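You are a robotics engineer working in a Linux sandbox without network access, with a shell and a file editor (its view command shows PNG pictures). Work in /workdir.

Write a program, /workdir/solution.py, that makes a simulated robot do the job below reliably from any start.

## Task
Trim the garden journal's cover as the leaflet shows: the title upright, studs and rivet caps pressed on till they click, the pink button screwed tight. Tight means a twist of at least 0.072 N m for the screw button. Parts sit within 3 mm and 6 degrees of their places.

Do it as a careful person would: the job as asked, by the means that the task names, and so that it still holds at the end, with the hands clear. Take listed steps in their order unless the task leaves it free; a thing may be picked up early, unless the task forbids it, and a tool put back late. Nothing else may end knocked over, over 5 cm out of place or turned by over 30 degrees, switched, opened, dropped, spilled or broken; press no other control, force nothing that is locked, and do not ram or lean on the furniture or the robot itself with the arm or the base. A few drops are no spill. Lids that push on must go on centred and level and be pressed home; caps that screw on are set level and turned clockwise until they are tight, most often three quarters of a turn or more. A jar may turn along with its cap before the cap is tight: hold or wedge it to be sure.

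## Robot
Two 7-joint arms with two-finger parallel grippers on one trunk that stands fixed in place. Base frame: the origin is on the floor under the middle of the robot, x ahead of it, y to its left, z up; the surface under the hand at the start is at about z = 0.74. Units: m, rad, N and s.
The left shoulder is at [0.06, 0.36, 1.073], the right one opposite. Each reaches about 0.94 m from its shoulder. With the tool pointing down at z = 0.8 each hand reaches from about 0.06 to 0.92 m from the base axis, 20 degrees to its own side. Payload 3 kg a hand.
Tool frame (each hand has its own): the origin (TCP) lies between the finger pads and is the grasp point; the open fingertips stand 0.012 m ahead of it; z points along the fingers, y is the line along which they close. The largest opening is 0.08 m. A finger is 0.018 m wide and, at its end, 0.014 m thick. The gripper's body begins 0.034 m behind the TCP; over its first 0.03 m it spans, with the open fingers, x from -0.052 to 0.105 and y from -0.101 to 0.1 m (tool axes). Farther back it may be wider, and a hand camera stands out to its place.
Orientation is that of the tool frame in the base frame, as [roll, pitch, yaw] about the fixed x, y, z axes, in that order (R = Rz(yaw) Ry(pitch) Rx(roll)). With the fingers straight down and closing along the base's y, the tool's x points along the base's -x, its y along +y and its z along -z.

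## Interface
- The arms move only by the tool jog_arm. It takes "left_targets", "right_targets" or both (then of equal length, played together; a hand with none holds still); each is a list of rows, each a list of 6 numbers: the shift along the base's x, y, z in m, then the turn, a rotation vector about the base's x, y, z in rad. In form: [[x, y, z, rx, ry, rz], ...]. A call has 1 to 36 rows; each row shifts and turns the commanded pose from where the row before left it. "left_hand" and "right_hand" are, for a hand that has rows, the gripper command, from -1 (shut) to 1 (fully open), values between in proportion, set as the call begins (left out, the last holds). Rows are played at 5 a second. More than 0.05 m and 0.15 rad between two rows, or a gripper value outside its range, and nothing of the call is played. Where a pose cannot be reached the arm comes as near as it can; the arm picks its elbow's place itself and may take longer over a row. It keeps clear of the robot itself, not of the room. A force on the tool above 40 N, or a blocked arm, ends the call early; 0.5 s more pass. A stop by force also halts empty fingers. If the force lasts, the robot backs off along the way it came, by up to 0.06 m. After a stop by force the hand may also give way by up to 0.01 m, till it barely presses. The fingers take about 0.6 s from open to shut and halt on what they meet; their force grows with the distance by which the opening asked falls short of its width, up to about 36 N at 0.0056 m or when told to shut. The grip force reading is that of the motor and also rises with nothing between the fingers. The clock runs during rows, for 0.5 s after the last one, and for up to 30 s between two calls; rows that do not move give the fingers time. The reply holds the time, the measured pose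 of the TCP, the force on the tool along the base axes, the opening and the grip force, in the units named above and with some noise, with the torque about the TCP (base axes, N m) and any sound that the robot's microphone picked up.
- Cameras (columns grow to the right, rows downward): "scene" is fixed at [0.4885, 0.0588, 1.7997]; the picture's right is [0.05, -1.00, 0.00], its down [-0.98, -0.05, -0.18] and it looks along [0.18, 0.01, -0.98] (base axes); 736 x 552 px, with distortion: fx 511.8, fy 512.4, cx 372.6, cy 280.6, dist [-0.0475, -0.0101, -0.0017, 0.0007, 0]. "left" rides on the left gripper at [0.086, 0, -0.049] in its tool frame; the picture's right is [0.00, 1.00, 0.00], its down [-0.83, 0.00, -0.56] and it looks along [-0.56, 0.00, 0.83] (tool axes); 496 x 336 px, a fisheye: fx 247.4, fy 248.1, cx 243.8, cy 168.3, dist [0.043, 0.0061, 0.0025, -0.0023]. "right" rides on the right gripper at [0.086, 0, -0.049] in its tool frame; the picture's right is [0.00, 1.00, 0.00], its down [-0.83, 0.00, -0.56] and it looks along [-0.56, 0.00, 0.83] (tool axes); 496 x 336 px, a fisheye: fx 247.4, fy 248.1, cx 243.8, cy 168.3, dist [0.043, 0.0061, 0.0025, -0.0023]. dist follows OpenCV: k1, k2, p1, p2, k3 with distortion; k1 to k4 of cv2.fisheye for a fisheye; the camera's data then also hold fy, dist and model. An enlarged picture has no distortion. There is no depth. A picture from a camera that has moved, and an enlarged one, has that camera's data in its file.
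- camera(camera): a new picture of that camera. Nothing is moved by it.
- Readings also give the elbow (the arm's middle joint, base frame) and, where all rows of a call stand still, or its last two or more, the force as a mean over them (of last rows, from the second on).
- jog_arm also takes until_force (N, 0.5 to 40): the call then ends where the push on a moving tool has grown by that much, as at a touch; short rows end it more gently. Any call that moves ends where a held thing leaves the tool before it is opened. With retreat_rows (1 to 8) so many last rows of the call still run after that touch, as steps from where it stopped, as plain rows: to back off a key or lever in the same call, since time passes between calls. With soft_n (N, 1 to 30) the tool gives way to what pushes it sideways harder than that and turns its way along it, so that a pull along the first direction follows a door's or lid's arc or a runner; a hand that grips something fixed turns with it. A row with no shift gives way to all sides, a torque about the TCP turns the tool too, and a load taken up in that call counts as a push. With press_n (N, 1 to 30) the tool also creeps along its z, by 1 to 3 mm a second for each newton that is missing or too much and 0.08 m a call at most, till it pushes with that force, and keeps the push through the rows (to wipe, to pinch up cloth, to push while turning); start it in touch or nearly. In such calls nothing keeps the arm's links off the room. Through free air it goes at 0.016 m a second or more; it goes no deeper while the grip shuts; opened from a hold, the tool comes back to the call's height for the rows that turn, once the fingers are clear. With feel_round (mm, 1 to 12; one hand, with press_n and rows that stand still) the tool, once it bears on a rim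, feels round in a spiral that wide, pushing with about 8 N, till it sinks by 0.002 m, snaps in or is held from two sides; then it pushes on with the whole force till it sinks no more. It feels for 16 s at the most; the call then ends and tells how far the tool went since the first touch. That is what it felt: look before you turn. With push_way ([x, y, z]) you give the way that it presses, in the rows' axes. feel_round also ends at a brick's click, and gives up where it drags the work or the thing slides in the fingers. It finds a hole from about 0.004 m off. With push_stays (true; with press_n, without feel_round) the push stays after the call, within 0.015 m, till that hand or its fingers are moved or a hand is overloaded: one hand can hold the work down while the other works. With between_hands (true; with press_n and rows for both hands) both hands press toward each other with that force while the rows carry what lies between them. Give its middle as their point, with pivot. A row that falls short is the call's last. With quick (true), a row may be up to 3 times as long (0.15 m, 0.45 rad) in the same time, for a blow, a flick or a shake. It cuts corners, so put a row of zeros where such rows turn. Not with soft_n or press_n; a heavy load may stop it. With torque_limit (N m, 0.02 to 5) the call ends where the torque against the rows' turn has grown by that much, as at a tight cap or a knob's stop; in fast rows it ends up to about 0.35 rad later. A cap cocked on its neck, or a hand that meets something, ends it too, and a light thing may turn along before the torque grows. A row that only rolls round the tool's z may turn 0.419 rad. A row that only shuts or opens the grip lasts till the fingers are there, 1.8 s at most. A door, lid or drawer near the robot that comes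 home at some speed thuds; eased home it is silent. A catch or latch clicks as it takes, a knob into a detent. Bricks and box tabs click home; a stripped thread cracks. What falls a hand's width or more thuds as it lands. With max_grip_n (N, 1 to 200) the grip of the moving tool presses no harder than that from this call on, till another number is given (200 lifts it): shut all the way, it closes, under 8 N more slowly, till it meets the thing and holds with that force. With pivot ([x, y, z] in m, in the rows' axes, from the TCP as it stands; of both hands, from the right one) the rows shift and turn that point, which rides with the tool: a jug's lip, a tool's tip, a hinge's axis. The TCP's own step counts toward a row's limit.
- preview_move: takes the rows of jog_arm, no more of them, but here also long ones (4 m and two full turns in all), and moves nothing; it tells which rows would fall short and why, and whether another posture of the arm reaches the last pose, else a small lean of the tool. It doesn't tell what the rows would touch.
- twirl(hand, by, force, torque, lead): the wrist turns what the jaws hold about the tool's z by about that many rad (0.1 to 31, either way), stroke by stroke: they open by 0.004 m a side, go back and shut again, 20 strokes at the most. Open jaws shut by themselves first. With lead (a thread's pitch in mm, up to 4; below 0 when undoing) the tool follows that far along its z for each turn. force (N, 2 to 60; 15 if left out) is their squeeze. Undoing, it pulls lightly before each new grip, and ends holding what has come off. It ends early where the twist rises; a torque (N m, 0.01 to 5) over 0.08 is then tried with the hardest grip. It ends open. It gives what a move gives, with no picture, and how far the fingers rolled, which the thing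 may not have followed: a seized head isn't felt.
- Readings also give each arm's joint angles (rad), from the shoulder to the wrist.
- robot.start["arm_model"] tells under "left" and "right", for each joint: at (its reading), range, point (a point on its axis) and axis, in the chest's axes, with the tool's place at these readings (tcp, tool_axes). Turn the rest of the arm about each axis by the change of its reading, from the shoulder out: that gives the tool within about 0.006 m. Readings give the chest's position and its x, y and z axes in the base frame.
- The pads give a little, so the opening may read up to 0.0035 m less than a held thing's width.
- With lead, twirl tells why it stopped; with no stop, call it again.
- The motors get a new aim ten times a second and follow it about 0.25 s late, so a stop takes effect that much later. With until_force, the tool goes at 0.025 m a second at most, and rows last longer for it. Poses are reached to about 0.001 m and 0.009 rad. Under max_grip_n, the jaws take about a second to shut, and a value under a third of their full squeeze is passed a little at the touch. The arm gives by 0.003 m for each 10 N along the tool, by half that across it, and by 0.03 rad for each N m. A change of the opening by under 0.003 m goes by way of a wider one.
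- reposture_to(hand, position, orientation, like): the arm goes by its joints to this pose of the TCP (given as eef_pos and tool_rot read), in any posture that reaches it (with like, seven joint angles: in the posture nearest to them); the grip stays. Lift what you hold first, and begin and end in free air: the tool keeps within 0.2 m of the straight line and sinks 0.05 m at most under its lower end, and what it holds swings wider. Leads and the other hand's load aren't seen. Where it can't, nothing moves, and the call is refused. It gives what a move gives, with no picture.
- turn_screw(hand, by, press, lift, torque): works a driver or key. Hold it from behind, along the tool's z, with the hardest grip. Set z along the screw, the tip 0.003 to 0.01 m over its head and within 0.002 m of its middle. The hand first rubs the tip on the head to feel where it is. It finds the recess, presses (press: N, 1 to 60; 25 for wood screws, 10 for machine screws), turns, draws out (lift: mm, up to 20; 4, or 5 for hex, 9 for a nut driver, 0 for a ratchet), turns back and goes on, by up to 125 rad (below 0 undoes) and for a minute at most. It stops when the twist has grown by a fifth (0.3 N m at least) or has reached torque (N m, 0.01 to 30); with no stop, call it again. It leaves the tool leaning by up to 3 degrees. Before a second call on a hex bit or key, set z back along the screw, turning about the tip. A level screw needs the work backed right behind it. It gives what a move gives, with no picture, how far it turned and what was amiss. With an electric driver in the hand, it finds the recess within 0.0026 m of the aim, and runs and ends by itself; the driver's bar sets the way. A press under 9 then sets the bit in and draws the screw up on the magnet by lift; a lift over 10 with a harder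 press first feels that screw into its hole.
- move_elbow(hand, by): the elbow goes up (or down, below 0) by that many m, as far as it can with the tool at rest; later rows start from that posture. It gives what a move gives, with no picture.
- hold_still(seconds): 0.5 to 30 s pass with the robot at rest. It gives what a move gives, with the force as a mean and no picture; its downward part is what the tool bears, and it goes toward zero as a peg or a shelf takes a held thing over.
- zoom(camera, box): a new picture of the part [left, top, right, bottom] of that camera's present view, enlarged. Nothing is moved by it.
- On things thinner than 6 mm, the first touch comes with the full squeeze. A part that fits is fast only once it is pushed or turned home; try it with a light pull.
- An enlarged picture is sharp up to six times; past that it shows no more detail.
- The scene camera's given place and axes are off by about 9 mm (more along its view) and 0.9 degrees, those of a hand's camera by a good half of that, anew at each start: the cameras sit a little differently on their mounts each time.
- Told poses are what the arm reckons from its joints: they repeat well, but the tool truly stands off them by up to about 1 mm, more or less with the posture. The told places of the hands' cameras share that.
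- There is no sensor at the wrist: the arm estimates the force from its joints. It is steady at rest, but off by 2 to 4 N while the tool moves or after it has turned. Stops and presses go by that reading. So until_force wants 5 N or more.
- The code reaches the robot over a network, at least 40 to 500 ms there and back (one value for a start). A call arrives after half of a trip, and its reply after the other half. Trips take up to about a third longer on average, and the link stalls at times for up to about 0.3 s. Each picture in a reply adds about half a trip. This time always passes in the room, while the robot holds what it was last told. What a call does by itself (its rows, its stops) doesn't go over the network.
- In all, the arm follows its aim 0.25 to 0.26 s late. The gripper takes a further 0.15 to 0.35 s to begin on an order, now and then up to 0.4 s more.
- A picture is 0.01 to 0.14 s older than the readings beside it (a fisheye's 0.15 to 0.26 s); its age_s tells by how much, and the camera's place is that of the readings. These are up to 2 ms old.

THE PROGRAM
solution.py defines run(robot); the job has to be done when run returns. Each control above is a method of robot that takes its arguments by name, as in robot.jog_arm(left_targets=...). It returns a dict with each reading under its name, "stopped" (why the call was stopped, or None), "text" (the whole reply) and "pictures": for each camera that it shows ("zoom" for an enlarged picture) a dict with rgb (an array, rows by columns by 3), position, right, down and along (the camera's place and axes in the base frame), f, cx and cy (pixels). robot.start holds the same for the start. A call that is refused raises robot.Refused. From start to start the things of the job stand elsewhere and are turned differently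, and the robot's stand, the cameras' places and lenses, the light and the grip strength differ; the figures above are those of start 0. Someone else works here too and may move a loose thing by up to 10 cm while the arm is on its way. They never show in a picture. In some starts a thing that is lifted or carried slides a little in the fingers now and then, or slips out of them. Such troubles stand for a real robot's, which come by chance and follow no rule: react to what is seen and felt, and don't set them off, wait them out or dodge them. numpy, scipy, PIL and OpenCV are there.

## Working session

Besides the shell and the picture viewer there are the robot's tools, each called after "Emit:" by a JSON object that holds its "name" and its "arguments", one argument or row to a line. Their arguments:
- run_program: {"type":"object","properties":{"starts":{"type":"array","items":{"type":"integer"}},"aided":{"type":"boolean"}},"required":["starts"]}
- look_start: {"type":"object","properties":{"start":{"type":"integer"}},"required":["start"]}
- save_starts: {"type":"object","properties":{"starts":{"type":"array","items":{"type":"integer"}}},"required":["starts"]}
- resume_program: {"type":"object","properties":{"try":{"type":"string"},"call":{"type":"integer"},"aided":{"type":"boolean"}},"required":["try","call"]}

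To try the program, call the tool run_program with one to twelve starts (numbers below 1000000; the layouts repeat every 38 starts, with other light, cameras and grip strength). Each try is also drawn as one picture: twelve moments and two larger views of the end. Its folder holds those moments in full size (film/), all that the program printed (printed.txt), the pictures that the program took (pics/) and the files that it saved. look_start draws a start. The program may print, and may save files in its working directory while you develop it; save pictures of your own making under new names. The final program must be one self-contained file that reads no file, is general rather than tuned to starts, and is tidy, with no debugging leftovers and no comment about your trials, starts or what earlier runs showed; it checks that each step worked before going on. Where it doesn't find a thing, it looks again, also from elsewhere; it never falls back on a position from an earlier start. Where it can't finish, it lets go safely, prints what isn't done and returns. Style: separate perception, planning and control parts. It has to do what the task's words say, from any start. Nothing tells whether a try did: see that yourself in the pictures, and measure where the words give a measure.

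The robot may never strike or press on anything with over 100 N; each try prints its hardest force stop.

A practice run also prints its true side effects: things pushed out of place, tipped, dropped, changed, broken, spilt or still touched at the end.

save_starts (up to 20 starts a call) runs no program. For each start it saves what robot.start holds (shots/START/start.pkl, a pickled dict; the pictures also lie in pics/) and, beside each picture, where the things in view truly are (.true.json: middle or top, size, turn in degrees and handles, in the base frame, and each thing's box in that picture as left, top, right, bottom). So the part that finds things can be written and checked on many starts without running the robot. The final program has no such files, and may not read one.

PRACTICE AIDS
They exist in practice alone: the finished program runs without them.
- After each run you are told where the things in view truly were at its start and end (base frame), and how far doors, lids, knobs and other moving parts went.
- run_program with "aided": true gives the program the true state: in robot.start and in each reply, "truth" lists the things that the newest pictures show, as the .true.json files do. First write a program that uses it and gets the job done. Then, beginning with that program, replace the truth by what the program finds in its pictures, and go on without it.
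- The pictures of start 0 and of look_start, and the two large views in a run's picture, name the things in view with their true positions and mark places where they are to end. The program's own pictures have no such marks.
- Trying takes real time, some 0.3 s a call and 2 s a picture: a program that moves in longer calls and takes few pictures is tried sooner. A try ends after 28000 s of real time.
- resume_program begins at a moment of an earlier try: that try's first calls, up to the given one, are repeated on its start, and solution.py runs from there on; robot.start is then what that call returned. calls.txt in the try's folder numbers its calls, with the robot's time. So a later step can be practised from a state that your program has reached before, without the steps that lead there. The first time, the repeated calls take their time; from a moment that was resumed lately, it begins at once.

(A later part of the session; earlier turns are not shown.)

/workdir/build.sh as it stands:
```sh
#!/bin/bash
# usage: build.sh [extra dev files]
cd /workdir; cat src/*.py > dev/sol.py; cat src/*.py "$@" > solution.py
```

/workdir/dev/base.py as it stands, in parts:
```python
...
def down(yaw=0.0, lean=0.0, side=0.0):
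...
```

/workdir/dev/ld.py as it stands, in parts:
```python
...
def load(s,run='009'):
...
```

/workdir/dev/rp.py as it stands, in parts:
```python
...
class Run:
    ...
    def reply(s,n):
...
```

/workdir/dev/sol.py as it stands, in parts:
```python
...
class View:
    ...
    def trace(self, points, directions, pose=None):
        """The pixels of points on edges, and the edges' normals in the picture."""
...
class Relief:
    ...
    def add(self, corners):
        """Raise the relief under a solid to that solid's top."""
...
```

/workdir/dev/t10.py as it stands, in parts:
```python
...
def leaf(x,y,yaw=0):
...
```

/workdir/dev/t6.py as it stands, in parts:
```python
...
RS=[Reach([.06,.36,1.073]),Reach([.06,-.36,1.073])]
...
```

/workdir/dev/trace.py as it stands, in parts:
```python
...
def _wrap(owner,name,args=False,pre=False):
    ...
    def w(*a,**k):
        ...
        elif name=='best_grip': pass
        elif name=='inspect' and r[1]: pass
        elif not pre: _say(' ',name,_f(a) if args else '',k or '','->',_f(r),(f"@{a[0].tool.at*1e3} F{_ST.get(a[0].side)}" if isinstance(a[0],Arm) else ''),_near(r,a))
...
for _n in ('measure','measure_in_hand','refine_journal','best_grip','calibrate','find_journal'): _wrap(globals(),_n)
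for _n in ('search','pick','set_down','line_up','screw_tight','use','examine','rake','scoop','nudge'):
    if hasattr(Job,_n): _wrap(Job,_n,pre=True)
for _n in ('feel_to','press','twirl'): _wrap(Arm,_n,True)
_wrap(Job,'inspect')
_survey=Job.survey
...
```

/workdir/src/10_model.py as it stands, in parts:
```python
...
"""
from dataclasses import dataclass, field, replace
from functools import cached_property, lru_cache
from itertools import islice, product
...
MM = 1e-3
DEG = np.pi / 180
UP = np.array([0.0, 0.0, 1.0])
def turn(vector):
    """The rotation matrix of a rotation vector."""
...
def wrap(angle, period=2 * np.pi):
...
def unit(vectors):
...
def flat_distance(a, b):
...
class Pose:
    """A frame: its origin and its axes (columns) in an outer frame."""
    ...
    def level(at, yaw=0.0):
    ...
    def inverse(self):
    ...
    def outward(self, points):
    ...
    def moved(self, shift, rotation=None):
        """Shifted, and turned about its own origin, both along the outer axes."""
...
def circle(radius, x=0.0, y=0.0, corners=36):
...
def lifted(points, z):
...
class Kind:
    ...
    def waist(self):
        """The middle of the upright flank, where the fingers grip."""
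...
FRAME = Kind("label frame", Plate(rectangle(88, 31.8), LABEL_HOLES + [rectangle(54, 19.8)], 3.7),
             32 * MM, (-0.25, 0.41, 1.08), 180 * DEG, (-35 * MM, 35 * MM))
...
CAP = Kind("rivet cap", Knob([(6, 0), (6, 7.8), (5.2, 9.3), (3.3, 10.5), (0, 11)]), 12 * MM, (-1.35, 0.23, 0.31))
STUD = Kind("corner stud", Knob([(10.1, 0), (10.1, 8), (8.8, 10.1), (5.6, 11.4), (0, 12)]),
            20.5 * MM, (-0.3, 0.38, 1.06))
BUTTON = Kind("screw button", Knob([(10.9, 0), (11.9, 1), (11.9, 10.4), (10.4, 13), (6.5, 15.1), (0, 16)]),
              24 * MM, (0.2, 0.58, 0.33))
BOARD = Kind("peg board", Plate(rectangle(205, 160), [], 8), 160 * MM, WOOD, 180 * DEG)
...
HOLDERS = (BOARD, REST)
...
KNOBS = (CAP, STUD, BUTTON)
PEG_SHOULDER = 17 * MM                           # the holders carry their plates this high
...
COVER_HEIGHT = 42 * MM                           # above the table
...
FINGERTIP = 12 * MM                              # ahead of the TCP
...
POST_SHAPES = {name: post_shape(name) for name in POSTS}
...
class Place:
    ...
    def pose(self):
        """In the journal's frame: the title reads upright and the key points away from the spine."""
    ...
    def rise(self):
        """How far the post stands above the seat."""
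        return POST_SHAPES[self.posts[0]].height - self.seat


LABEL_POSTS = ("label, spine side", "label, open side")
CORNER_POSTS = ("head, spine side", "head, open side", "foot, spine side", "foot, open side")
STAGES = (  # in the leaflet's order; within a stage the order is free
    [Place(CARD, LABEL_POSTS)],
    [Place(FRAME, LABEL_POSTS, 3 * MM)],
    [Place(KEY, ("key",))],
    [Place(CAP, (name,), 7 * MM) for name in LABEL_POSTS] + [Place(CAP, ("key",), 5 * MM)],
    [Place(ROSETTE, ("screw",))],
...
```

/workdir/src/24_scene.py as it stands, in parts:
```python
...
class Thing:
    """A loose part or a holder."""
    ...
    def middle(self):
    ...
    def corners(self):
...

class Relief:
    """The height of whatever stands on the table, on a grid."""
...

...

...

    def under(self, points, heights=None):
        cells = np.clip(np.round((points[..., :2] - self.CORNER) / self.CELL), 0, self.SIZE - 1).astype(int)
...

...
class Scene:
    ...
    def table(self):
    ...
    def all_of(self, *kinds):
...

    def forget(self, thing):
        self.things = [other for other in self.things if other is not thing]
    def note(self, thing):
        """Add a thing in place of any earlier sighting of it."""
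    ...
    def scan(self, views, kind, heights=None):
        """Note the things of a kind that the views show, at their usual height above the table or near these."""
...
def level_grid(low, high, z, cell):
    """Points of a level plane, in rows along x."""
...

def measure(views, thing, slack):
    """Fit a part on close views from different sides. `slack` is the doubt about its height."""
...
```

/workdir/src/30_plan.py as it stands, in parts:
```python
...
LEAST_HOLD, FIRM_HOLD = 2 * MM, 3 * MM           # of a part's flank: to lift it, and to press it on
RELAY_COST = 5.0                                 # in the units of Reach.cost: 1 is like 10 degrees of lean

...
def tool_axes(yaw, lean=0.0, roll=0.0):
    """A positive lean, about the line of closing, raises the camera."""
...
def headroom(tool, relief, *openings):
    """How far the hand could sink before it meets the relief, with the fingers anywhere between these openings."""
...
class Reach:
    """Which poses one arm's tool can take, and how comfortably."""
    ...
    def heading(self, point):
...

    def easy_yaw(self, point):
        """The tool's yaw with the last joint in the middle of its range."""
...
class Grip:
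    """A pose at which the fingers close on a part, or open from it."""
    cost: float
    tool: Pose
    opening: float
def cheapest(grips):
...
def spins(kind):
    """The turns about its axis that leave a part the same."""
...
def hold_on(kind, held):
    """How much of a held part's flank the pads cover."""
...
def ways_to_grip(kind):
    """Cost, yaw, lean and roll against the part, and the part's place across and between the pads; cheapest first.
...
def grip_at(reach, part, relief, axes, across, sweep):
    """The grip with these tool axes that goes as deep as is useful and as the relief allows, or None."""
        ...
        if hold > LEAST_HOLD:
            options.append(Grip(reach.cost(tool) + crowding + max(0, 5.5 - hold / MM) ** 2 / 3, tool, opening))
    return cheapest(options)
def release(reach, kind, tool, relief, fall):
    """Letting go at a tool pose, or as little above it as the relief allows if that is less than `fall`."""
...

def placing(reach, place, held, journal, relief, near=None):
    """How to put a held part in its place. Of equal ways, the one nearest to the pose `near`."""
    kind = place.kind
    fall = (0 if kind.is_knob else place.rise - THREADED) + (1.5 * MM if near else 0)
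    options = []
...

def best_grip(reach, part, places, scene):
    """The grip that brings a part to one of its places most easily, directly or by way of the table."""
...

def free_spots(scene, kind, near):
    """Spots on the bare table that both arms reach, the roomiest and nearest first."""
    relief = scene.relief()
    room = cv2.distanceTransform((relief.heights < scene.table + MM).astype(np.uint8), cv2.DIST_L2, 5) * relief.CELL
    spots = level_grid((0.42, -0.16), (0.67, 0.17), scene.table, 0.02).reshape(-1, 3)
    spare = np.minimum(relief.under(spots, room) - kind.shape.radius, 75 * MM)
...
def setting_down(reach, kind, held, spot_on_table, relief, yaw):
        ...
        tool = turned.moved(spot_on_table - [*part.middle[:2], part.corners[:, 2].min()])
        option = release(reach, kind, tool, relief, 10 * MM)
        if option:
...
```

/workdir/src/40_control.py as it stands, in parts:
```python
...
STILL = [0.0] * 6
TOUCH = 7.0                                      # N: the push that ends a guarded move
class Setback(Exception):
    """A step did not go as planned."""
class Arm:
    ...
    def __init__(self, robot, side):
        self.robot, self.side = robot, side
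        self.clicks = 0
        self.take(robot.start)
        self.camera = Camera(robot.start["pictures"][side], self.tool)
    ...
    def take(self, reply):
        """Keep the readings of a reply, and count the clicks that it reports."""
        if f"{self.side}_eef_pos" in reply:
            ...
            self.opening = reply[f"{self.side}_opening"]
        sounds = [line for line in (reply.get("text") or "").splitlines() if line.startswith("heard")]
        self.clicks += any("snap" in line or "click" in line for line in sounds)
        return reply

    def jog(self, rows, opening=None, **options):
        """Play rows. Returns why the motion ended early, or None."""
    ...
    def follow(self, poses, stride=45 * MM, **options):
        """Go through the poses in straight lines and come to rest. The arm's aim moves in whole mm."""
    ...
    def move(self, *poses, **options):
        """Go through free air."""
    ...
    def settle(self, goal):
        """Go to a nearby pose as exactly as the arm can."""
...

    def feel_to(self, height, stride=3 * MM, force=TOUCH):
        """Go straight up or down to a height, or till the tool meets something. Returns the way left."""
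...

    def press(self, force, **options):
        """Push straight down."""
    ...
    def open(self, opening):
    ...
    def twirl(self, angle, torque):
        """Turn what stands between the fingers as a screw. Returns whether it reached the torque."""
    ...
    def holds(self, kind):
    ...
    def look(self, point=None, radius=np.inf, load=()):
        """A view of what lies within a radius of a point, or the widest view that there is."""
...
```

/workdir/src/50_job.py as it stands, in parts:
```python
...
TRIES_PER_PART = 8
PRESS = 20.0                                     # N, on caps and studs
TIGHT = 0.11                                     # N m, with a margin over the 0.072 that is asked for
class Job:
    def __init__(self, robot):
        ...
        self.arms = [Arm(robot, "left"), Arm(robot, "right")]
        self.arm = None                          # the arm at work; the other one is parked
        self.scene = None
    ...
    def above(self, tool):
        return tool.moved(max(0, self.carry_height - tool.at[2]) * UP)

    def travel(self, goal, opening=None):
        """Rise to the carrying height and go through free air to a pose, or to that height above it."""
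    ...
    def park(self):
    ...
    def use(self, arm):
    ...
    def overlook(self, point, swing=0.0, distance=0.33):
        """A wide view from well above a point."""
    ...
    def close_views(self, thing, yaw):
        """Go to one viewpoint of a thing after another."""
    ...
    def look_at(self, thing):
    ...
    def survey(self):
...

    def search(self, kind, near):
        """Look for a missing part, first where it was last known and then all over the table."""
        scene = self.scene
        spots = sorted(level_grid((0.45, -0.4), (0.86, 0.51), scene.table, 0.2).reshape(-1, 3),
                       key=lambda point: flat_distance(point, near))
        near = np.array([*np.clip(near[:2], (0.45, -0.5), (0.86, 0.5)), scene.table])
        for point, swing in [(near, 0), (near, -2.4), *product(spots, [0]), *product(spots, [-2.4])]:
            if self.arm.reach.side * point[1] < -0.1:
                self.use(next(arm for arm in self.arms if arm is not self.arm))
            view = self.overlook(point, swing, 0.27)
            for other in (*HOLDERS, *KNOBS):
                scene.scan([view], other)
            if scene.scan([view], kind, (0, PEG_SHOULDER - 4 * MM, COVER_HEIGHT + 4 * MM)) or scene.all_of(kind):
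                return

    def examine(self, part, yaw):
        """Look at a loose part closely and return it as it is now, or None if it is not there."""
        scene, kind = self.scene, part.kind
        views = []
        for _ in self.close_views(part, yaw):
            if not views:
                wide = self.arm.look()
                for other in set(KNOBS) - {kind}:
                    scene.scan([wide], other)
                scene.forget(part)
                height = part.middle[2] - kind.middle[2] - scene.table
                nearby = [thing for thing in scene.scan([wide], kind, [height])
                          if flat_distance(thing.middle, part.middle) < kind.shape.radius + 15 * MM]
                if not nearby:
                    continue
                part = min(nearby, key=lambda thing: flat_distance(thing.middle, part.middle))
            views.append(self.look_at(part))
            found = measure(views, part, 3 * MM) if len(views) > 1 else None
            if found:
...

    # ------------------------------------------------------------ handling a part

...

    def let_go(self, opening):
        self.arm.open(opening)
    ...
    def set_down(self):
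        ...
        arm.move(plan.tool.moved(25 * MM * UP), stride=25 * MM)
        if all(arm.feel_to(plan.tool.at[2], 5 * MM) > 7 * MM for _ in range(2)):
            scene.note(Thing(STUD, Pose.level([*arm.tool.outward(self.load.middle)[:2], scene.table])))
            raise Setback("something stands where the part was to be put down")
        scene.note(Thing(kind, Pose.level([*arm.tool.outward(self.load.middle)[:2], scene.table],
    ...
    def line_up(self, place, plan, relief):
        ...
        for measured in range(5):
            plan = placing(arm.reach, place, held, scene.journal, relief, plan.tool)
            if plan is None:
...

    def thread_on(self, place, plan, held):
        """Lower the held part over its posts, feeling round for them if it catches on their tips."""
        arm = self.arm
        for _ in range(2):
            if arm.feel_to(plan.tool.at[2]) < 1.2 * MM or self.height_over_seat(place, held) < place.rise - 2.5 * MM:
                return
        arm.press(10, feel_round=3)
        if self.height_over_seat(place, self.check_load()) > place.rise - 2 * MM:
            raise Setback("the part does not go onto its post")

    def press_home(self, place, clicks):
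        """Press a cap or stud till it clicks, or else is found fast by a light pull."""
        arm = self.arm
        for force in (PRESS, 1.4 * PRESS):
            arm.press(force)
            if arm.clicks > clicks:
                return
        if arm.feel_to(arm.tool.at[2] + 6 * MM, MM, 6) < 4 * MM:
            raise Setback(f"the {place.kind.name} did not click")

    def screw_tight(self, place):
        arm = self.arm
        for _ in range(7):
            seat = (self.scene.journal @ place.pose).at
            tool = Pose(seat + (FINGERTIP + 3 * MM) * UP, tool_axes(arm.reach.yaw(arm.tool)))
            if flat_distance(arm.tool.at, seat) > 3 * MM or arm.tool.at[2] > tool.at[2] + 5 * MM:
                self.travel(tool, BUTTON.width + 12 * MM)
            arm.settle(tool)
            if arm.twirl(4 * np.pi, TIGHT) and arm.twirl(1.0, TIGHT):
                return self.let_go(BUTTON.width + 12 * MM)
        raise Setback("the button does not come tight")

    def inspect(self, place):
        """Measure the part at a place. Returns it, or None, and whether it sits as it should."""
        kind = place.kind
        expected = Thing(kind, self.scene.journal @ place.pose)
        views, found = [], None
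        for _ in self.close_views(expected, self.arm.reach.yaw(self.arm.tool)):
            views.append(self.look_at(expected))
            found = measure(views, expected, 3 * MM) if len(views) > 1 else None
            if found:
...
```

```bash
cd /workdir; python3 - <<'E'
p='src/30_plan.py'; s=open(p).read()
a=s.index('def best_grip('); b=s.index('def free_spots(')
s=s[:a]+'''def best_grip(reaches, part, places, scene, dearest=np.inf):
    """The grip, by either arm, that brings a part to one of the places most easily, directly or by way of the table."""
    kind, best = part.kind, None
    relief, *reliefs = (scene.relief(pick=part, place=place) for place in (None, *places))
    reaches = [reach for reach in reaches if reach.may_get_to(part.middle)]
    for (cost, yaw, lean, roll, across, sweep), reach in product(ways_to_grip(kind), reaches):
        if cost >= dearest:
            break
        if abs(abs(lean) - part.pose.tilt) > 50 * DEG:
            continue
        grip = cheapest(grip_at(reach, part, relief, part.pose.axes @ tool_axes(yaw + spin, lean, roll), across, sweep)
                        for spin in spins(kind))
        if not grip or cost + grip.cost >= dearest:
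            continue
        if places:
            held = grip.tool.inverse() @ part.pose
            firm = not kind.is_knob or hold_on(kind, held) > FIRM_HOLD + 0.5 * MM
            direct = firm and cheapest(placing(reach, place, held, scene.journal, at_place)
                                       for place, at_place in zip(places, reliefs))
            cost += direct.cost if direct else RELAY_COST
        if cost + grip.cost < dearest:
            best = replace(grip, cost=cost + grip.cost)
            dearest = best.cost
    return best


'''+s[b:]
s=s.replace('''    """A pose at which the fingers close on a part, or open from it."""
    cost: float
''','''    """A pose at which one arm's fingers close on a part, or open from it."""
    reach: Reach
    cost: float
''').replace("options.append(Grip(","options.append(Grip(reach, ")
s=s.replace('''    def easy_yaw(self''','''    def may_get_to(self, point):
        return flat_distance(point, self.shoulder) < 0.92 and self.side * point[1] > -self.CROSSING

    def easy_yaw(self''')
s=s.replace("option = release(reach, kind, tool, relief, 10 * MM)","option = release(reach, kind, tool, relief, 12 * MM)")
s+='''

# ---------------------------------------------------------------- pushing a knob into reach

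def pusher_grip(reaches, frame, relief):
    """A slanting grip on one end of the label frame, which makes it stand out like a long finger."""
    ends = [frame.pose @ Pose.level(FRAME.waist, spin) for spin in spins(FRAME)]
    slanting = Pose(np.array([36 * MM, 0, 0]), tool_axes(0, 55 * DEG)) @ Pose.level([4 * MM, 0, -6 * MM])
    return cheapest(release(reach, FRAME, end @ slanting, relief, 2 * MM) for reach in reaches for end in ends)


def stroke(reach, held, knob, slide, relief):
    """The tool pose from which a move by `slide` takes a knob along at the side of the held frame's tip, or None."""
    way = unit(slide)
    outline = held.outward(np.concatenate([lifted(FRAME.shape.rim, z) for z in (0, FRAME.shape.height)]))
    options = []
    for side, lean, roll in product((1, -1), range(-5, 31, 5), (0, 8, 16)):
        axes = turn(roll * DEG * np.cross(UP, way)) @ tool_axes(np.arctan2(way[1], way[0]) + side * np.pi / 2, lean * DEG)
        points = outline @ axes.T
        tip = points[points[:, 2] < points[:, 2].min() + 6 * MM]
        contact = tip[tip @ way > np.max(tip @ way) - 1.5 * MM].mean(axis=0)
        tool = Pose(knob.pose.at - (knob.kind.shape.radius + RUN_UP) * way - [*contact[:2], tip[:, 2].min()], axes)
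        along = [tool.moved(share * slide) for share in np.linspace(0, 1, 5)]
        cost = max(reach.cost(pose) for pose in along)
        if cost < np.inf:
            swept = np.concatenate([pose.outward(outline) for pose in along])
            rise = max(np.max(relief.under(swept) - swept[:, 2]) + MM,
                       3 * MM - min(headroom(pose, relief, FRAME.width) for pose in along))
            if rise < knob.kind.waist[2]:
                options.append(Grip(reach, cost + roll / 16 + rise / MM, tool.moved(rise * UP), FRAME.width))
    return cheapest(options)


def next_push(reaches, reach, held, knob, scene):
    """The first stroke, with its move, of the shortest straight slide to a spot where the knob can be gripped."""
    relief = scene.relief(pick=knob)
    room = relief.room_over(scene.table)
    least_room = min(knob.kind.shape.radius + MM, relief.under(knob.middle, room))
    for length, way in product(np.arange(30, 300, 30) * MM, lifted(circle(1, corners=48), 0)):
        if relief.under(np.linspace(knob.middle, knob.middle + length * way, 60), room).min() < least_room:
            continue
        slide = (min(length, 40 * MM) + RUN_UP) * way
        there = replace(knob, pose=knob.pose.moved(length * way))
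        first = stroke(reach, held, knob, slide, relief)
        others = replace(scene, things=[thing for thing in scene.things if thing is not knob])
        if first and stroke(reach, held, there, RUN_UP * way, relief) and best_grip(reaches, there, [], others, HARD - 1):
            return first.tool, slide
    return None
'''
s=s.replace("RELAY_COST = 5.0                                 # in the units of Reach.cost: 1 is like 10 degrees of lean","""RUN_UP = 5 * MM                                  # a push starts this far from the knob
RELAY_COST = 5.0                                 # costs are such that 1 is like 10 degrees of lean
EASY, HARD = 3.5, 8.5                            # the costs of a grip that can wait, and of one that barely works""")
open(p,'w').write(s)

p='src/30_plan.py'; s=open(p).read()
s=s.replace("    room = cv2.distanceTransform((relief.heights < scene.table + MM).astype(np.uint8), cv2.DIST_L2, 5) * relief.CELL\n","    room = relief.room_over(scene.table)\n")
open(p,'w').write(s)
p='src/24_scene.py'; s=open(p).read()
s=s.replace('''    def under(self, points''','''    def room_over(self, level):
        """For each cell, how far it is to the nearest thing that stands above a level."""
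        return cv2.distanceTransform((self.heights < level + MM).astype(np.uint8), cv2.DIST_L2, 5) * self.CELL

    def under(self, points''')
open(p,'w').write(s)

p='src/40_control.py'; s=open(p).read()
s=s.replace("        self.clicks = 0\n","        self.clicked = False\n")
s=s.replace('''        """Keep the readings of a reply, and count the clicks that it reports."""''','''        """Keep the readings of a reply, and whether a part was last heard to click on or to pop off."""''')
a=s.index("        sounds = ["); b=s.index("        return reply")
s=s[:a]+'''        heard = " ".join(line for line in (reply.get("text") or "").splitlines() if line.startswith("heard"))
        for sound in re.findall("snap|click|pop", heard):
            self.clicked = sound != "pop"
'''+s[b:]
a=s.index("    def feel_to"); b=s.index("    def press(")
s=s[:a]+'''    def feel_to(self, height, stride=3 * MM):
        """Go straight up or down to a height, or till the tool twice meets something. Returns the way left."""
        for _ in range(2):
            if not self.follow([self.tool.moved((height - self.tool.at[2]) * UP)], stride, until_force=TOUCH):
                break
        return abs(self.tool.at[2] - height)

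'''+s[b:]
open(p,'w').write(s)
p='src/10_model.py'; s=open(p).read()
s=s.replace('from dataclasses import','import re\nfrom dataclasses import')
open(p,'w').write(s)

p='src/50_job.py'; s=open(p).read()
s=s.replace('''        return tool.moved(max(0, self.carry_height - tool.at[2]) * UP)
''','''        """The pose raised so far that the hand and its load clear everything on the table."""
        lowest = tool.outward(self.load.corners)[:, 2].min() + 20 * MM if self.load else np.inf
        return tool.moved(max(0, self.carry_height - min(tool.at[2], lowest)) * UP)
''')
s=s.replace('''        self.arm = None    ''','''        self.reaches = {arm.reach: arm for arm in self.arms}
        self.arm = None    ''')
a=s.index("    # ------------------------------------------------------------ handling a part"); b=s.index("    def let_go")
s=s[:a]+'''    def go_to_grip(self, part, plan):
        """Bring the better arm to a part and look closely. Returns the part and the grip that `plan` gives for it."""
        grip = plan(part)
        for _ in range(2):
            if grip is None:
                break
            self.use(self.reaches[grip.reach])
            part = self.examine(part, grip.reach.yaw(grip.tool))
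            grip = plan(part)
            if grip and grip.reach is self.arm.reach:
                break
        if grip is None:
            raise Setback(f"no hand can grip the {part.kind.name}")
        self.use(self.reaches[grip.reach])
        return part, grip

    # ------------------------------------------------------------ handling a part

    def pick(self, part, grip):
        arm, kind = self.arm, part.kind
        self.travel(grip.tool, grip.opening)
        arm.settle(grip.tool.moved((np.ptp(part.corners[:, 2]) + 14 * MM) * UP))
        spare = hold_on(kind, grip.tool.inverse() @ part.pose) - FIRM_HOLD
        beyond = 3 * MM if abs(spare) < MM else 0       # a shallow grip goes on down to the touch
        if arm.feel_to(grip.tool.at[2] - beyond, 5 * MM) > beyond + max(spare, 1.5 * MM):
            raise Setback("the hand met something beside the part")
        arm.open(0)
        held = arm.tool.inverse() @ part.pose
        if not arm.holds(kind) or arm.feel_to(arm.tool.at[2] + 14 * MM, 4 * MM) > 4 * MM or not arm.holds(kind):
            self.let_go(grip.opening)
            raise Setback("the part did not come up with the fingers")
        self.load = Thing(kind, held.moved([0, -held.outward(kind.waist)[1], 0]))
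        self.scene.forget(part)

'''+s[b:]
s=s.replace('''        """Look at a loose part closely and return it as it is now, or None if it is not there."""''','''        """Look at a loose part closely and return it as it is now."""''')
s=s.replace('''        scene.forget(part)
        return None
''','''        scene.forget(part)
        raise Setback(f"the {kind.name} is not where it was seen")
''')
s=s.replace('''        if all(arm.feel_to(plan.tool.at[2], 5 * MM) > 7 * MM for _ in range(2)):
            scene.note(Thing(STUD, Pose.level([*arm.tool.outward(self.load.middle)[:2], scene.table])))
''','''        if arm.feel_to(plan.tool.at[2], 5 * MM) > 7 * MM:
''')
a=s.index("    def thread_on")
s=s[:a]+'''    def thread_on(self, place, plan, held):
        """Lower the held part over its posts, feeling round for them if it catches on their tips."""
        arm = self.arm
        if arm.feel_to(plan.tool.at[2]) > 1.2 * MM and self.height_over_seat(place, held) > place.rise - 2.5 * MM:
            arm.press(10, feel_round=3)
            if not arm.clicked and self.height_over_seat(place, self.check_load()) > place.rise - 2 * MM:
                raise Setback("the part does not go onto its post")

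    def put_on(self, places):
        """Put the held part on one of the places and return that, or put it down for another grip."""
        arm, scene, kind = self.arm, self.scene, self.load.kind
        reliefs = {place: scene.relief(place=place) for place in places}
        plans = {place: placing(arm.reach, place, self.load.pose, scene.journal, reliefs[place], slack=MM)
                 for place in places}
        if not any(plans.values()) or (kind.is_knob and hold_on(kind, self.load.pose) < FIRM_HOLD):
            return self.set_down()
        place = min((place for place in places if plans[place]), key=lambda place: plans[place].cost)
        plan, held = self.line_up(place, plans[place], reliefs[place])
        self.thread_on(place, plan, held)
        if kind in (CAP, STUD):
            arm.press(PRESS)
            if not arm.clicked:
                arm.press(1.25 * PRESS, feel_round=2)
        self.let_go(plan.opening)
        return place

    # ------------------------------------------------------------ making a part fast

    def over_knob(self, place, height, opening):
        """A nearly upright hand with its fingertips at a height over a knob that sits in its place."""
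        arm, seat = self.arm, (self.scene.journal @ place.pose).at
        plan = hand_over(arm.reach, seat + height * UP, self.scene.relief(pick=None, place=place), opening)
        if plan is None:
            raise Setback("the hand cannot get over the part")
        self.travel(plan.tool, opening)
        arm.settle(plan.tool.moved(8 * MM * UP))
        return arm.feel_to(plan.tool.at[2])

    def press_from_above(self, place):
        self.over_knob(place, place.kind.shape.height, 0)
        self.arm.press(1.25 * PRESS)
        self.let_go(0)

    def screw_tight(self, place, afresh):
        """Turn the button till the twist is there; `afresh` first undoes it, in case that it sits askew."""
        arm, opening = self.arm, BUTTON.width + 12 * MM
        if self.over_knob(place, 3 * MM, opening) > 3 * MM:
            raise Setback("the fingers do not get round the button")
        if afresh:
            arm.twirl(-3 * np.pi, 2 * TIGHT)
        tight = any(arm.twirl(4 * np.pi, TIGHT) and arm.twirl(1.0, TIGHT) for _ in range(6))
        self.let_go(opening)
        if not tight:
            raise Setback("the button does not come tight")

    def sits_home(self, place):
        """Look whether a part sits in its place, all the way down."""
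        expected, views = Thing(place.kind, self.scene.journal @ place.pose), []
        for _ in self.close_views(expected, self.arm.reach.yaw(self.arm.tool)):
            views.append(self.look_at(expected))
            found = measure(views, expected) if len(views) > 1 else None
            if found and self.scene.is_on(found, place, 2 * MM):
                return True
        return False

    def make_fast(self, place):
        """Finish the work on a part that has been put on its place, and check it."""
        kind = place.kind
        if kind is BUTTON:
            for afresh in (False, True):
                self.screw_tight(place, afresh)
                if self.sits_home(place):
                    return
        elif kind.is_knob:
            if not self.arm.clicked:
                self.press_from_above(place)
            if self.arm.clicked or self.sits_home(place):
                return
        elif self.sits_home(place):
            return
        raise Setback("the part does not sit in its place")

    # ------------------------------------------------------------ the course of the job

    def push_into_reach(self, knob):
        """Push a knob that no hand can grip to where one can, with the label frame as a long finger."""
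        scene = self.scene
        self.pick(*self.go_to_grip(self.find(FRAME)[0],
                                   lambda frame: pusher_grip(self.reaches, frame, scene.relief(pick=frame))))
        arm = self.arm
        for _ in range(12):
            push = next_push(self.reaches, arm.reach, self.load.pose, knob, scene)
            if push is None:
                break
            start, slide = push
            self.travel(start)
            arm.settle(start.moved(20 * MM * UP))
            if arm.feel_to(start.at[2], 5 * MM) < 3 * MM:
                arm.follow([arm.tool.moved(slide)], 4 * MM, until_force=TOUCH)
            arm.move(arm.tool.moved(-RUN_UP * unit(slide)), self.above(arm.tool.moved(-slide / 2)), stride=15 * MM)
            scene.forget(knob)
            seen = scene.scan([arm.look(load=[self.load.corners])], knob.kind)
            knob = nearest(seen, knob.middle + slide / 2, 40 * MM) or replace(knob, pose=knob.pose.moved(slide))
            scene.note(knob)
            if knob not in seen or best_grip(self.reaches, knob, [], scene, HARD - 1):
                break
        self.set_down()

    def bring_nearer(self):
        """Move one knob that will be awkward to grip later. Returns whether there is none left."""
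        scene = self.scene
        trimmed = replace(scene, fitted=[place for stage in STAGES for place in stage])
        awkward = [knob for knob in scene.all_of(*KNOBS) if not best_grip(self.reaches, knob, [], trimmed, EASY)]
        if not awkward:
            return True
        grips = {knob: best_grip(self.reaches, knob, [], scene) for knob in awkward}
        knob = min(awkward, key=lambda knob: grips[knob].cost if grips[knob] else np.inf)
        if grips[knob]:
            self.pick(*self.go_to_grip(knob, lambda part: best_grip(self.reaches, part, [], scene)))
            self.set_down()
        else:
            self.use(min(self.arms, key=lambda arm: flat_distance(arm.reach.shoulder, knob.middle)))
            self.push_into_reach(self.examine(knob, self.arm.reach.heading(knob.middle)))
        return False

    def fit_next(self, stage):
        """Take one part of a stage a step nearer to its place. Returns whether the stage is done."""
        scene = self.scene
        places = [place for place in stage if place not in scene.fitted]
        plan = partial(best_grip, self.reaches, places=places, scene=scene)
        parts = sorted(self.find(stage[0].kind), key=lambda part: (part.middle[2] < scene.journal.at[2], part.middle[1]))
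        part, grip = self.go_to_grip(next(filter(plan, parts), parts[0]), plan)
        self.arm.clicked = False
        place = next((place for place in places if scene.is_on(part, place, place.play)), None)
        if place is None:
            self.pick(part, grip)
            place = self.put_on(places)
        if place:
            scene.forget(part)
            try:
                self.make_fast(place)
            except Setback:
                scene.note(Thing(place.kind, scene.journal @ place.pose))
                raise
            scene.fitted.append(place)
        return all(place in scene.fitted for place in stage)

    def recover(self):
        """After a setback: get the hand clear, look at what lies under it, and empty it."""
        arm = self.arm
        arm.jog([STILL] * 3)
        if self.load and arm.opening < 3 * MM:
            self.load = None
        arm.feel_to(self.above(arm.tool).at[2], 5 * MM)
        view = arm.look(load=[self.load.corners] if self.load else [])
        for kind in (*HOLDERS, *KNOBS):
            self.scene.scan([view], kind)
        if self.load:
            self.set_down()

    def persist(self, step, tries):
        """Repeat a step till it is done, recovering from each setback. Returns whether it got done."""
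        set_back = False
        for _ in range(tries):
            try:
                if set_back or self.load:
                    self.recover()
                set_back = False
                if step():
                    return True
            except (Setback, self.robot.Refused) as setback:
                print(f"Setback: {setback}.")
                set_back = True
        return False

    def stand_clear(self):
        """Put down whatever the hand still holds and take it away."""
        if not self.persist(lambda: not self.load, 3):
            self.arm.feel_to(self.scene.table, 5 * MM)
            self.let_go(self.arm.opening + 10 * MM)
        self.park()

    def work(self):
        self.survey()
        self.persist(self.bring_nearer, 2 * TRIES_PER_PART)
        for stage in STAGES:
            if not self.persist(partial(self.fit_next, stage), TRIES_PER_PART * len(stage)):
                return

    def run(self):
        for part_of_job in (self.work, self.stand_clear):
            try:
                part_of_job()
            except (Setback, self.robot.Refused) as setback:
                print(f"Stopped: {setback}.")
        fitted = self.scene.fitted if self.scene else []
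        missing = [place.name for stage in STAGES for place in stage if place not in fitted]
        print("Not done: " + "; ".join(missing) if missing else "The cover is trimmed.")


def run(robot):
    Job(robot).run()
'''
s=s.replace("plan = placing(arm.reach, place, held, scene.journal, relief, plan.tool)","plan = placing(arm.reach, place, held, scene.journal, relief, 2 * MM, plan.tool)")
a=s.index("    def search(self"); b=s.index("    def examine(")
s=s[:a]+'''    def search(self, kind, near):
        """Look for a missing part, first where it was last known and then all over the table."""
        scene = self.scene
        spots = sorted(level_grid((0.45, -0.4), (0.86, 0.51), scene.table, 0.2).reshape(-1, 3),
                       key=lambda point: flat_distance(point, near))
        near = np.array([*np.clip(near[:2], (0.45, -0.5), (0.86, 0.5)), scene.table])
        for point, swing in [(near, 0), (near, -2.4), *product(spots, [0]), *product(spots, [-2.4])]:
            if self.arm.reach.side * point[1] < -0.1:
                self.use(next(arm for arm in self.arms if arm is not self.arm))
            view = self.overlook(point, swing, 0.27)
            for other in (*HOLDERS, *KNOBS):
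                scene.scan([view], other)
            scene.scan([view], kind, (0, PEG_SHOULDER - 4 * MM, COVER_HEIGHT + 4 * MM))
            if not scene.lacks(kind):
                return

    def find(self, kind):
        """The loose parts of a kind; any that are missing are looked for."""
        if self.scene.lacks(kind):
            self.search(kind, self.arm.tool.at)
        if not self.scene.all_of(kind):
            raise Setback(f"no {kind.name} is to be found")
        return self.scene.all_of(kind)

'''+s[b:]
s=s.replace('''                nearby = [thing for thing in scene.scan([wide], kind, [height])
                          if flat_distance(thing.middle, part.middle) < kind.shape.radius + 15 * MM]
                if not nearby:
                    continue
                part = min(nearby, key=lambda thing: flat_distance(thing.middle, part.middle))
''','''                part = nearest(scene.scan([wide], kind, [height]), part.middle, kind.shape.radius + 15 * MM) or part
''').replace("measure(views, part, 3 * MM)","measure(views, part)")
open(p,'w').write(s)

p='src/30_plan.py'; s=open(p).read()
s=s.replace('''def placing(reach, place, held, journal, relief, near=None):
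    """How to put a held part in its place. Of equal ways, the one nearest to the pose `near`."""''','''def placing(reach, place, held, journal, relief, slack=0.0, near=None):
    """How to put a held part in its place, or at most `slack` short of it. Of equal ways, the nearest to a pose."""''')
s=s.replace("+ (1.5 * MM if near else 0)","+ slack")
s=s.replace('''def best_grip(''','''def hand_over(reach, point, relief, opening):
    """The most upright pose with the middle between the fingertips at a point."""
    options = []
    for yaw, lean in product(range(0, 360, 10), range(0, 21, 4)):
        axes = tool_axes(yaw * DEG, lean * DEG)
        tool = Pose(point - FINGERTIP * axes[:, 2], axes)
        if reach.cost(tool) < np.inf and headroom(tool, relief, opening) > MM:
            options.append(Grip(reach, reach.cost(tool) + lean, tool, opening))
    return cheapest(options)


def best_grip(''')
open(p,'w').write(s)

p='src/24_scene.py'; s=open(p).read()
s=s.replace('''class Relief:''','''def nearest(things, point, within):
    """The thing nearest to a point, if there is one within a distance."""
    near = [thing for thing in things if flat_distance(thing.middle, point) < within]
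    return min(near, key=lambda thing: flat_distance(thing.middle, point), default=None)


class Relief:''')
s=s.replace('''    def forget(self''','''    def lacks(self, kind):
        """Whether fewer loose parts of a kind are known than are still needed."""
        needed = [place for stage in STAGES for place in stage if place.kind is kind and place not in self.fitted]
        return len(self.all_of(kind)) < len(needed)

    def is_on(self, part, place, play):
        """Whether a part lies level and rightly turned on a place's posts, at most `play` above its seat."""
        error = (self.journal @ place.pose).inverse() @ part.pose
        return (np.hypot(*error.at[:2]) < 2.5 * MM and -3 * MM < error.at[2] < play
                and error.tilt * part.kind.shape.radius < 3 * MM
                and abs(wrap(error.yaw, part.kind.symmetry or 1e-6)) < 4.5 * DEG)

    def forget(self''')
s=s.replace("def measure(views, thing, slack):","def measure(views, thing, slack=3 * MM):")
open(p,'w').write(s)
p='src/10_model.py'; s=open(p).read()
s=s.replace("cached_property, lru_cache","cached_property, lru_cache, partial")
s=s.replace('''        return POST_SHAPES[self.posts[0]].height - self.seat
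''','''        return POST_SHAPES[self.posts[0]].height - self.seat

    @property
    def play(self):
        """How far above its seat the part may lie before it is made fast."""
        return 6 * MM if self.kind.is_knob else 2 * MM
''')
open(p,'w').write(s)
p='dev/trace.py'; s=open(p).read()
s=s.replace("'rake','scoop','nudge'","'push_into_reach','press_from_above'").replace("_wrap(Job,'inspect')","_wrap(Job,'sits_home'); _wrap(globals(),'next_push')").replace("name=='inspect' and r[1]","name=='sits_home' and r")
open(p,'w').write(s)
E
sed -i 's/> rake/> push|> press_from/' dev/sm.py
./build.sh dev/trace.py
cd dev; cat > t11.py <<'E'
from t10 import *
def go(a):
    jx,jy,dx,dy,kn=a; kind=K[kn]; t0=time.time()
    sc=Scene(Pose.level([jx-.0102,jy-.004,.782]),leaf(jx+.28,jy)); t=Thing(kind,Pose.level([jx+dx,jy+dy,.74]))
    fr=Thing(FRAME,Pose.level([.78,jy+.21,.757],-np.pi/2)); sc.things=[t,fr,Thing(BOARD,Pose.level([.772,jy+.21,.74]))]
    g=pusher_grip(RS,fr,sc.relief(pick=fr))
    if not g: return 'nogrip'
    held=g.tool.inverse()@fr.pose; sc.forget(fr); o=[]
    for i in range(10):
        if best_grip(RS,t,[],sc,HARD-1): return f'{a} OK {o} {time.time()-t0:.0f}s'
        p=next_push(RS,g.reach,held,t,sc)
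        if not p: break
        o.append(round(np.degrees(np.arctan2(p[1][1],p[1][0])))); t.pose=t.pose.moved(p[1]-RUN_UP*unit(p[1]))
    return f'{a} FAIL {o} {time.time()-t0:.0f}s'
if __name__=='__main__':
  with Pool(2) as P:
    for r in P.imap(go,[(.74,.1,.144,-.056,'screw button'),(.74,.1,.14,.05,'corner stud'),(.74,.1,.15,-.09,'rivet cap'),(.74,.05,.14,-.04,'corner stud'),(.74,.05,.16,.0,'rivet cap'),(.69,0,.14,.03,'corner stud'),(.69,0,.14,-.03,'rivet cap'),(.74,.2,.14,-.03,'corner stud')]): print(r)
E
python3 t11.py
```

```text
(0.74, 0.1, 0.144, -0.056, 'screw button') FAIL [] 8s
(0.74, 0.1, 0.14, 0.05, 'corner stud') OK [] 1s
(0.74, 0.1, 0.15, -0.09, 'rivet cap') OK [-120, -128] 25s
(0.74, 0.05, 0.14, -0.04, 'corner stud') FAIL [] 2s
(0.74, 0.05, 0.16, 0.0, 'rivet cap') OK [90, 82, 75] 29s
(0.69, 0, 0.14, 0.03, 'corner stud') OK [105] 5s
(0.69, 0, 0.14, -0.03, 'rivet cap') FAIL [] 5s
(0.74, 0.2, 0.14, -0.03, 'corner stud') OK [-113] 6s
```

```bash
cd /workdir; python3 - <<'E'
p='src/30_plan.py'; s=open(p).read()
a=s.index('def next_push(')
s=s[:a]+'''def push_route(reaches, reach, held, knob, scene):
    """The spots by which the fewest short strokes take a knob to where it can be gripped; empty if there are none."""
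    relief = scene.relief(pick=knob)
    room = relief.room_over(scene.table)
    least_room = min(knob.kind.shape.radius + MM, relief.under(knob.middle, room))
    others = replace(scene, things=[thing for thing in scene.things if thing is not knob])
    routes, visited = [(knob, [])], set()
    for here, route in routes:
        for slide in lifted(circle(25 * MM, corners=24), 0):
            there = replace(knob, pose=here.pose.moved(slide))
            cell = tuple(np.round(there.middle / (12 * MM)))
            if (cell not in visited and relief.under(np.linspace(here.middle, there.middle), room).min() >= least_room
                    and stroke(reach, held, here, slide, relief)):
                visited.add(cell)
                routes.append((there, route + [there.pose.at]))
                if best_grip(reaches, there, [], others, HARD - 1.5):
                    return routes[-1][1]
    return []
'''
s=s.replace('''    """The tool pose from which a move by `slide` takes a knob along at the side of the held frame's tip, or None."""''','''    """The tool pose at which the side of the held frame's tip meets a knob, to take it along by `slide`; or None."""''')
s=s.replace("knob.pose.at - (knob.kind.shape.radius + RUN_UP) * way","knob.pose.at - knob.kind.shape.radius * way")
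s=s.replace("along = [tool.moved(share * slide) for share in np.linspace(0, 1, 5)]","along = [tool.moved(shift) for shift in np.linspace(-RUN_UP * way, slide, 4)]")
a=s.index('    slanting = Pose('); b=s.index('def stroke(')
s=s[:a]+'''    for lean in (55, 50, 45):
        slanting = Pose(np.array([36 * MM, 0, 0]), tool_axes(0, lean * DEG)) @ Pose.level([4 * MM, 0, -6 * MM])
        grip = cheapest(release(reach, FRAME, end @ slanting, relief, 8 * MM) for reach in reaches for end in ends)
        if grip:
            return grip
    return None


'''+s[b:]
open(p,'w').write(s)
p='src/50_job.py'; s=open(p).read()
a=s.index('    def push_into_reach('); b=s.index('    def bring_nearer(')
s=s[:a]+'''    def push_to(self, knob, goal):
        """Push a knob to a spot with the held frame. Returns the knob as it is afterwards."""
        arm, scene, slide = self.arm, self.scene, (goal - knob.pose.at) * [1, 1, 0]
        plan = stroke(arm.reach, self.load.pose, knob, slide, scene.relief(pick=knob))
        if plan is None:
            return knob
        run_up = RUN_UP * unit(slide)
        self.travel(plan.tool.moved(-run_up))
        arm.settle(plan.tool.moved(20 * MM * UP - run_up))
        if arm.feel_to(plan.tool.at[2], 5 * MM) < 3 * MM:
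            arm.follow([arm.tool.moved(run_up + slide)], 4 * MM, until_force=TOUCH)
        arm.move(arm.tool.moved(-run_up), self.above(arm.tool.moved(-slide)), stride=15 * MM)
        scene.forget(knob)
        seen = scene.scan([arm.look(load=[self.load.corners])], knob.kind)
        knob = nearest(seen, goal, 40 * MM) or replace(knob, pose=knob.pose.moved(slide))
        scene.note(knob)
        return knob

    def push_into_reach(self, knob):
        """Push a knob that no hand can grip to where one can, with the label frame as a long finger."""
        scene = self.scene
        self.pick(*self.go_to_grip(self.find(FRAME)[0],
                                   lambda frame: pusher_grip(self.reaches, frame, scene.relief(pick=frame))))
        for _ in range(5):
            for goal in push_route(self.reaches, self.arm.reach, self.load.pose, knob, scene):
                knob = self.push_to(knob, goal)
                if flat_distance(knob.middle, goal) > 8 * MM:
                    break
            if best_grip(self.reaches, knob, [], scene, HARD):
                break
        self.set_down()

'''+s[b:]
open(p,'w').write(s)
p='dev/trace.py'; s=open(p).read()
s=s.replace("_wrap(globals(),'next_push')","_wrap(Job,'push_to')")
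open(p,'w').write(s)
p='dev/t11.py'; s=open(p).read()
a=s.index('    for i in range(10)'); b=s.index("if __name__")
s=s[:a]+"    return f'{a} {[(1e3*(p-t.pose.at)[:2]).round().tolist() for p in push_route(RS,g.reach,held,t,sc)]} {time.time()-t0:.0f}s'\n"+s[b:]
open(p,'w').write(s)
E
./build.sh dev/trace.py; cd dev; python3 t11.py | sed 's/\.0\b//g'
```

```text
(0.74, 0.1, 0.144, -0.056, 'screw button') [[6, 24], [13, 48], [25, 70], [25, 95], [25, 120], [25, 145]] 17s
(0.74, 0.1, 0.14, 0.05, 'corner stud') [[-6, 24]] 1s
(0.74, 0.1, 0.15, -0.09, 'rivet cap') [[-13, -22], [-25, -43], [-43, -61]] 11s
(0.74, 0.05, 0.14, -0.04, 'corner stud') [] 0s
(0.74, 0.05, 0.16, 0, 'rivet cap') [[0, 25], [0, 50], [0, 75], [0, 100]] 17s
(0.69, 0, 0.14, 0.03, 'corner stud') [[-6, 24]] 1s
(0.69, 0, 0.14, -0.03, 'rivet cap') [] 0s
(0.74, 0.2, 0.14, -0.03, 'corner stud') [[-13, -22]] 2s
```

```bash
cd /workdir; ls; wc -l src/*.py dev/*.py; cat build.sh
```

```text
build.sh
dev
pics
runs
shots
solution.py
src
start0
v
   300 src/10_model.py
   217 src/20_view.py
   157 src/22_journal.py
   298 src/24_scene.py
   352 src/30_plan.py
   101 src/40_control.py
   456 src/50_job.py
    44 dev/base.py
    31 dev/e1.py
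    20 dev/e10.py
    22 dev/e11.py
    23 dev/e2.py
    21 dev/e3.py
    14 dev/e4.py
    18 dev/e5.py
    38 dev/e6.py
    62 dev/e7.py
    12 dev/e8.py
    49 dev/e9.py
    17 dev/geo.py
    25 dev/ld.py
    15 dev/mont.py
    23 dev/rp.py
    12 dev/s1.py
     9 dev/s10.py
     7 dev/s2.py
    20 dev/s3.py
    31 dev/s4.py
    21 dev/s5.py
    20 dev/s6.py
    18 dev/s7.py
    13 dev/s8.py
    39 dev/s9.py
     9 dev/sm.py
  1881 dev/sol.py
    12 dev/t1.py
    17 dev/t10.py
    12 dev/t11.py
    33 dev/t2.py
    34 dev/t3.py
    24 dev/t4.py
    17 dev/t5.py
    28 dev/t6.py
    20 dev/t7.py
    13 dev/t8.py
     7 dev/t9.py
    69 dev/trace.py
  4681 total
#!/bin/bash
# usage: build.sh [extra dev files]
cd /workdir; cat src/*.py > dev/sol.py; cat src/*.py "$@" > solution.py
```

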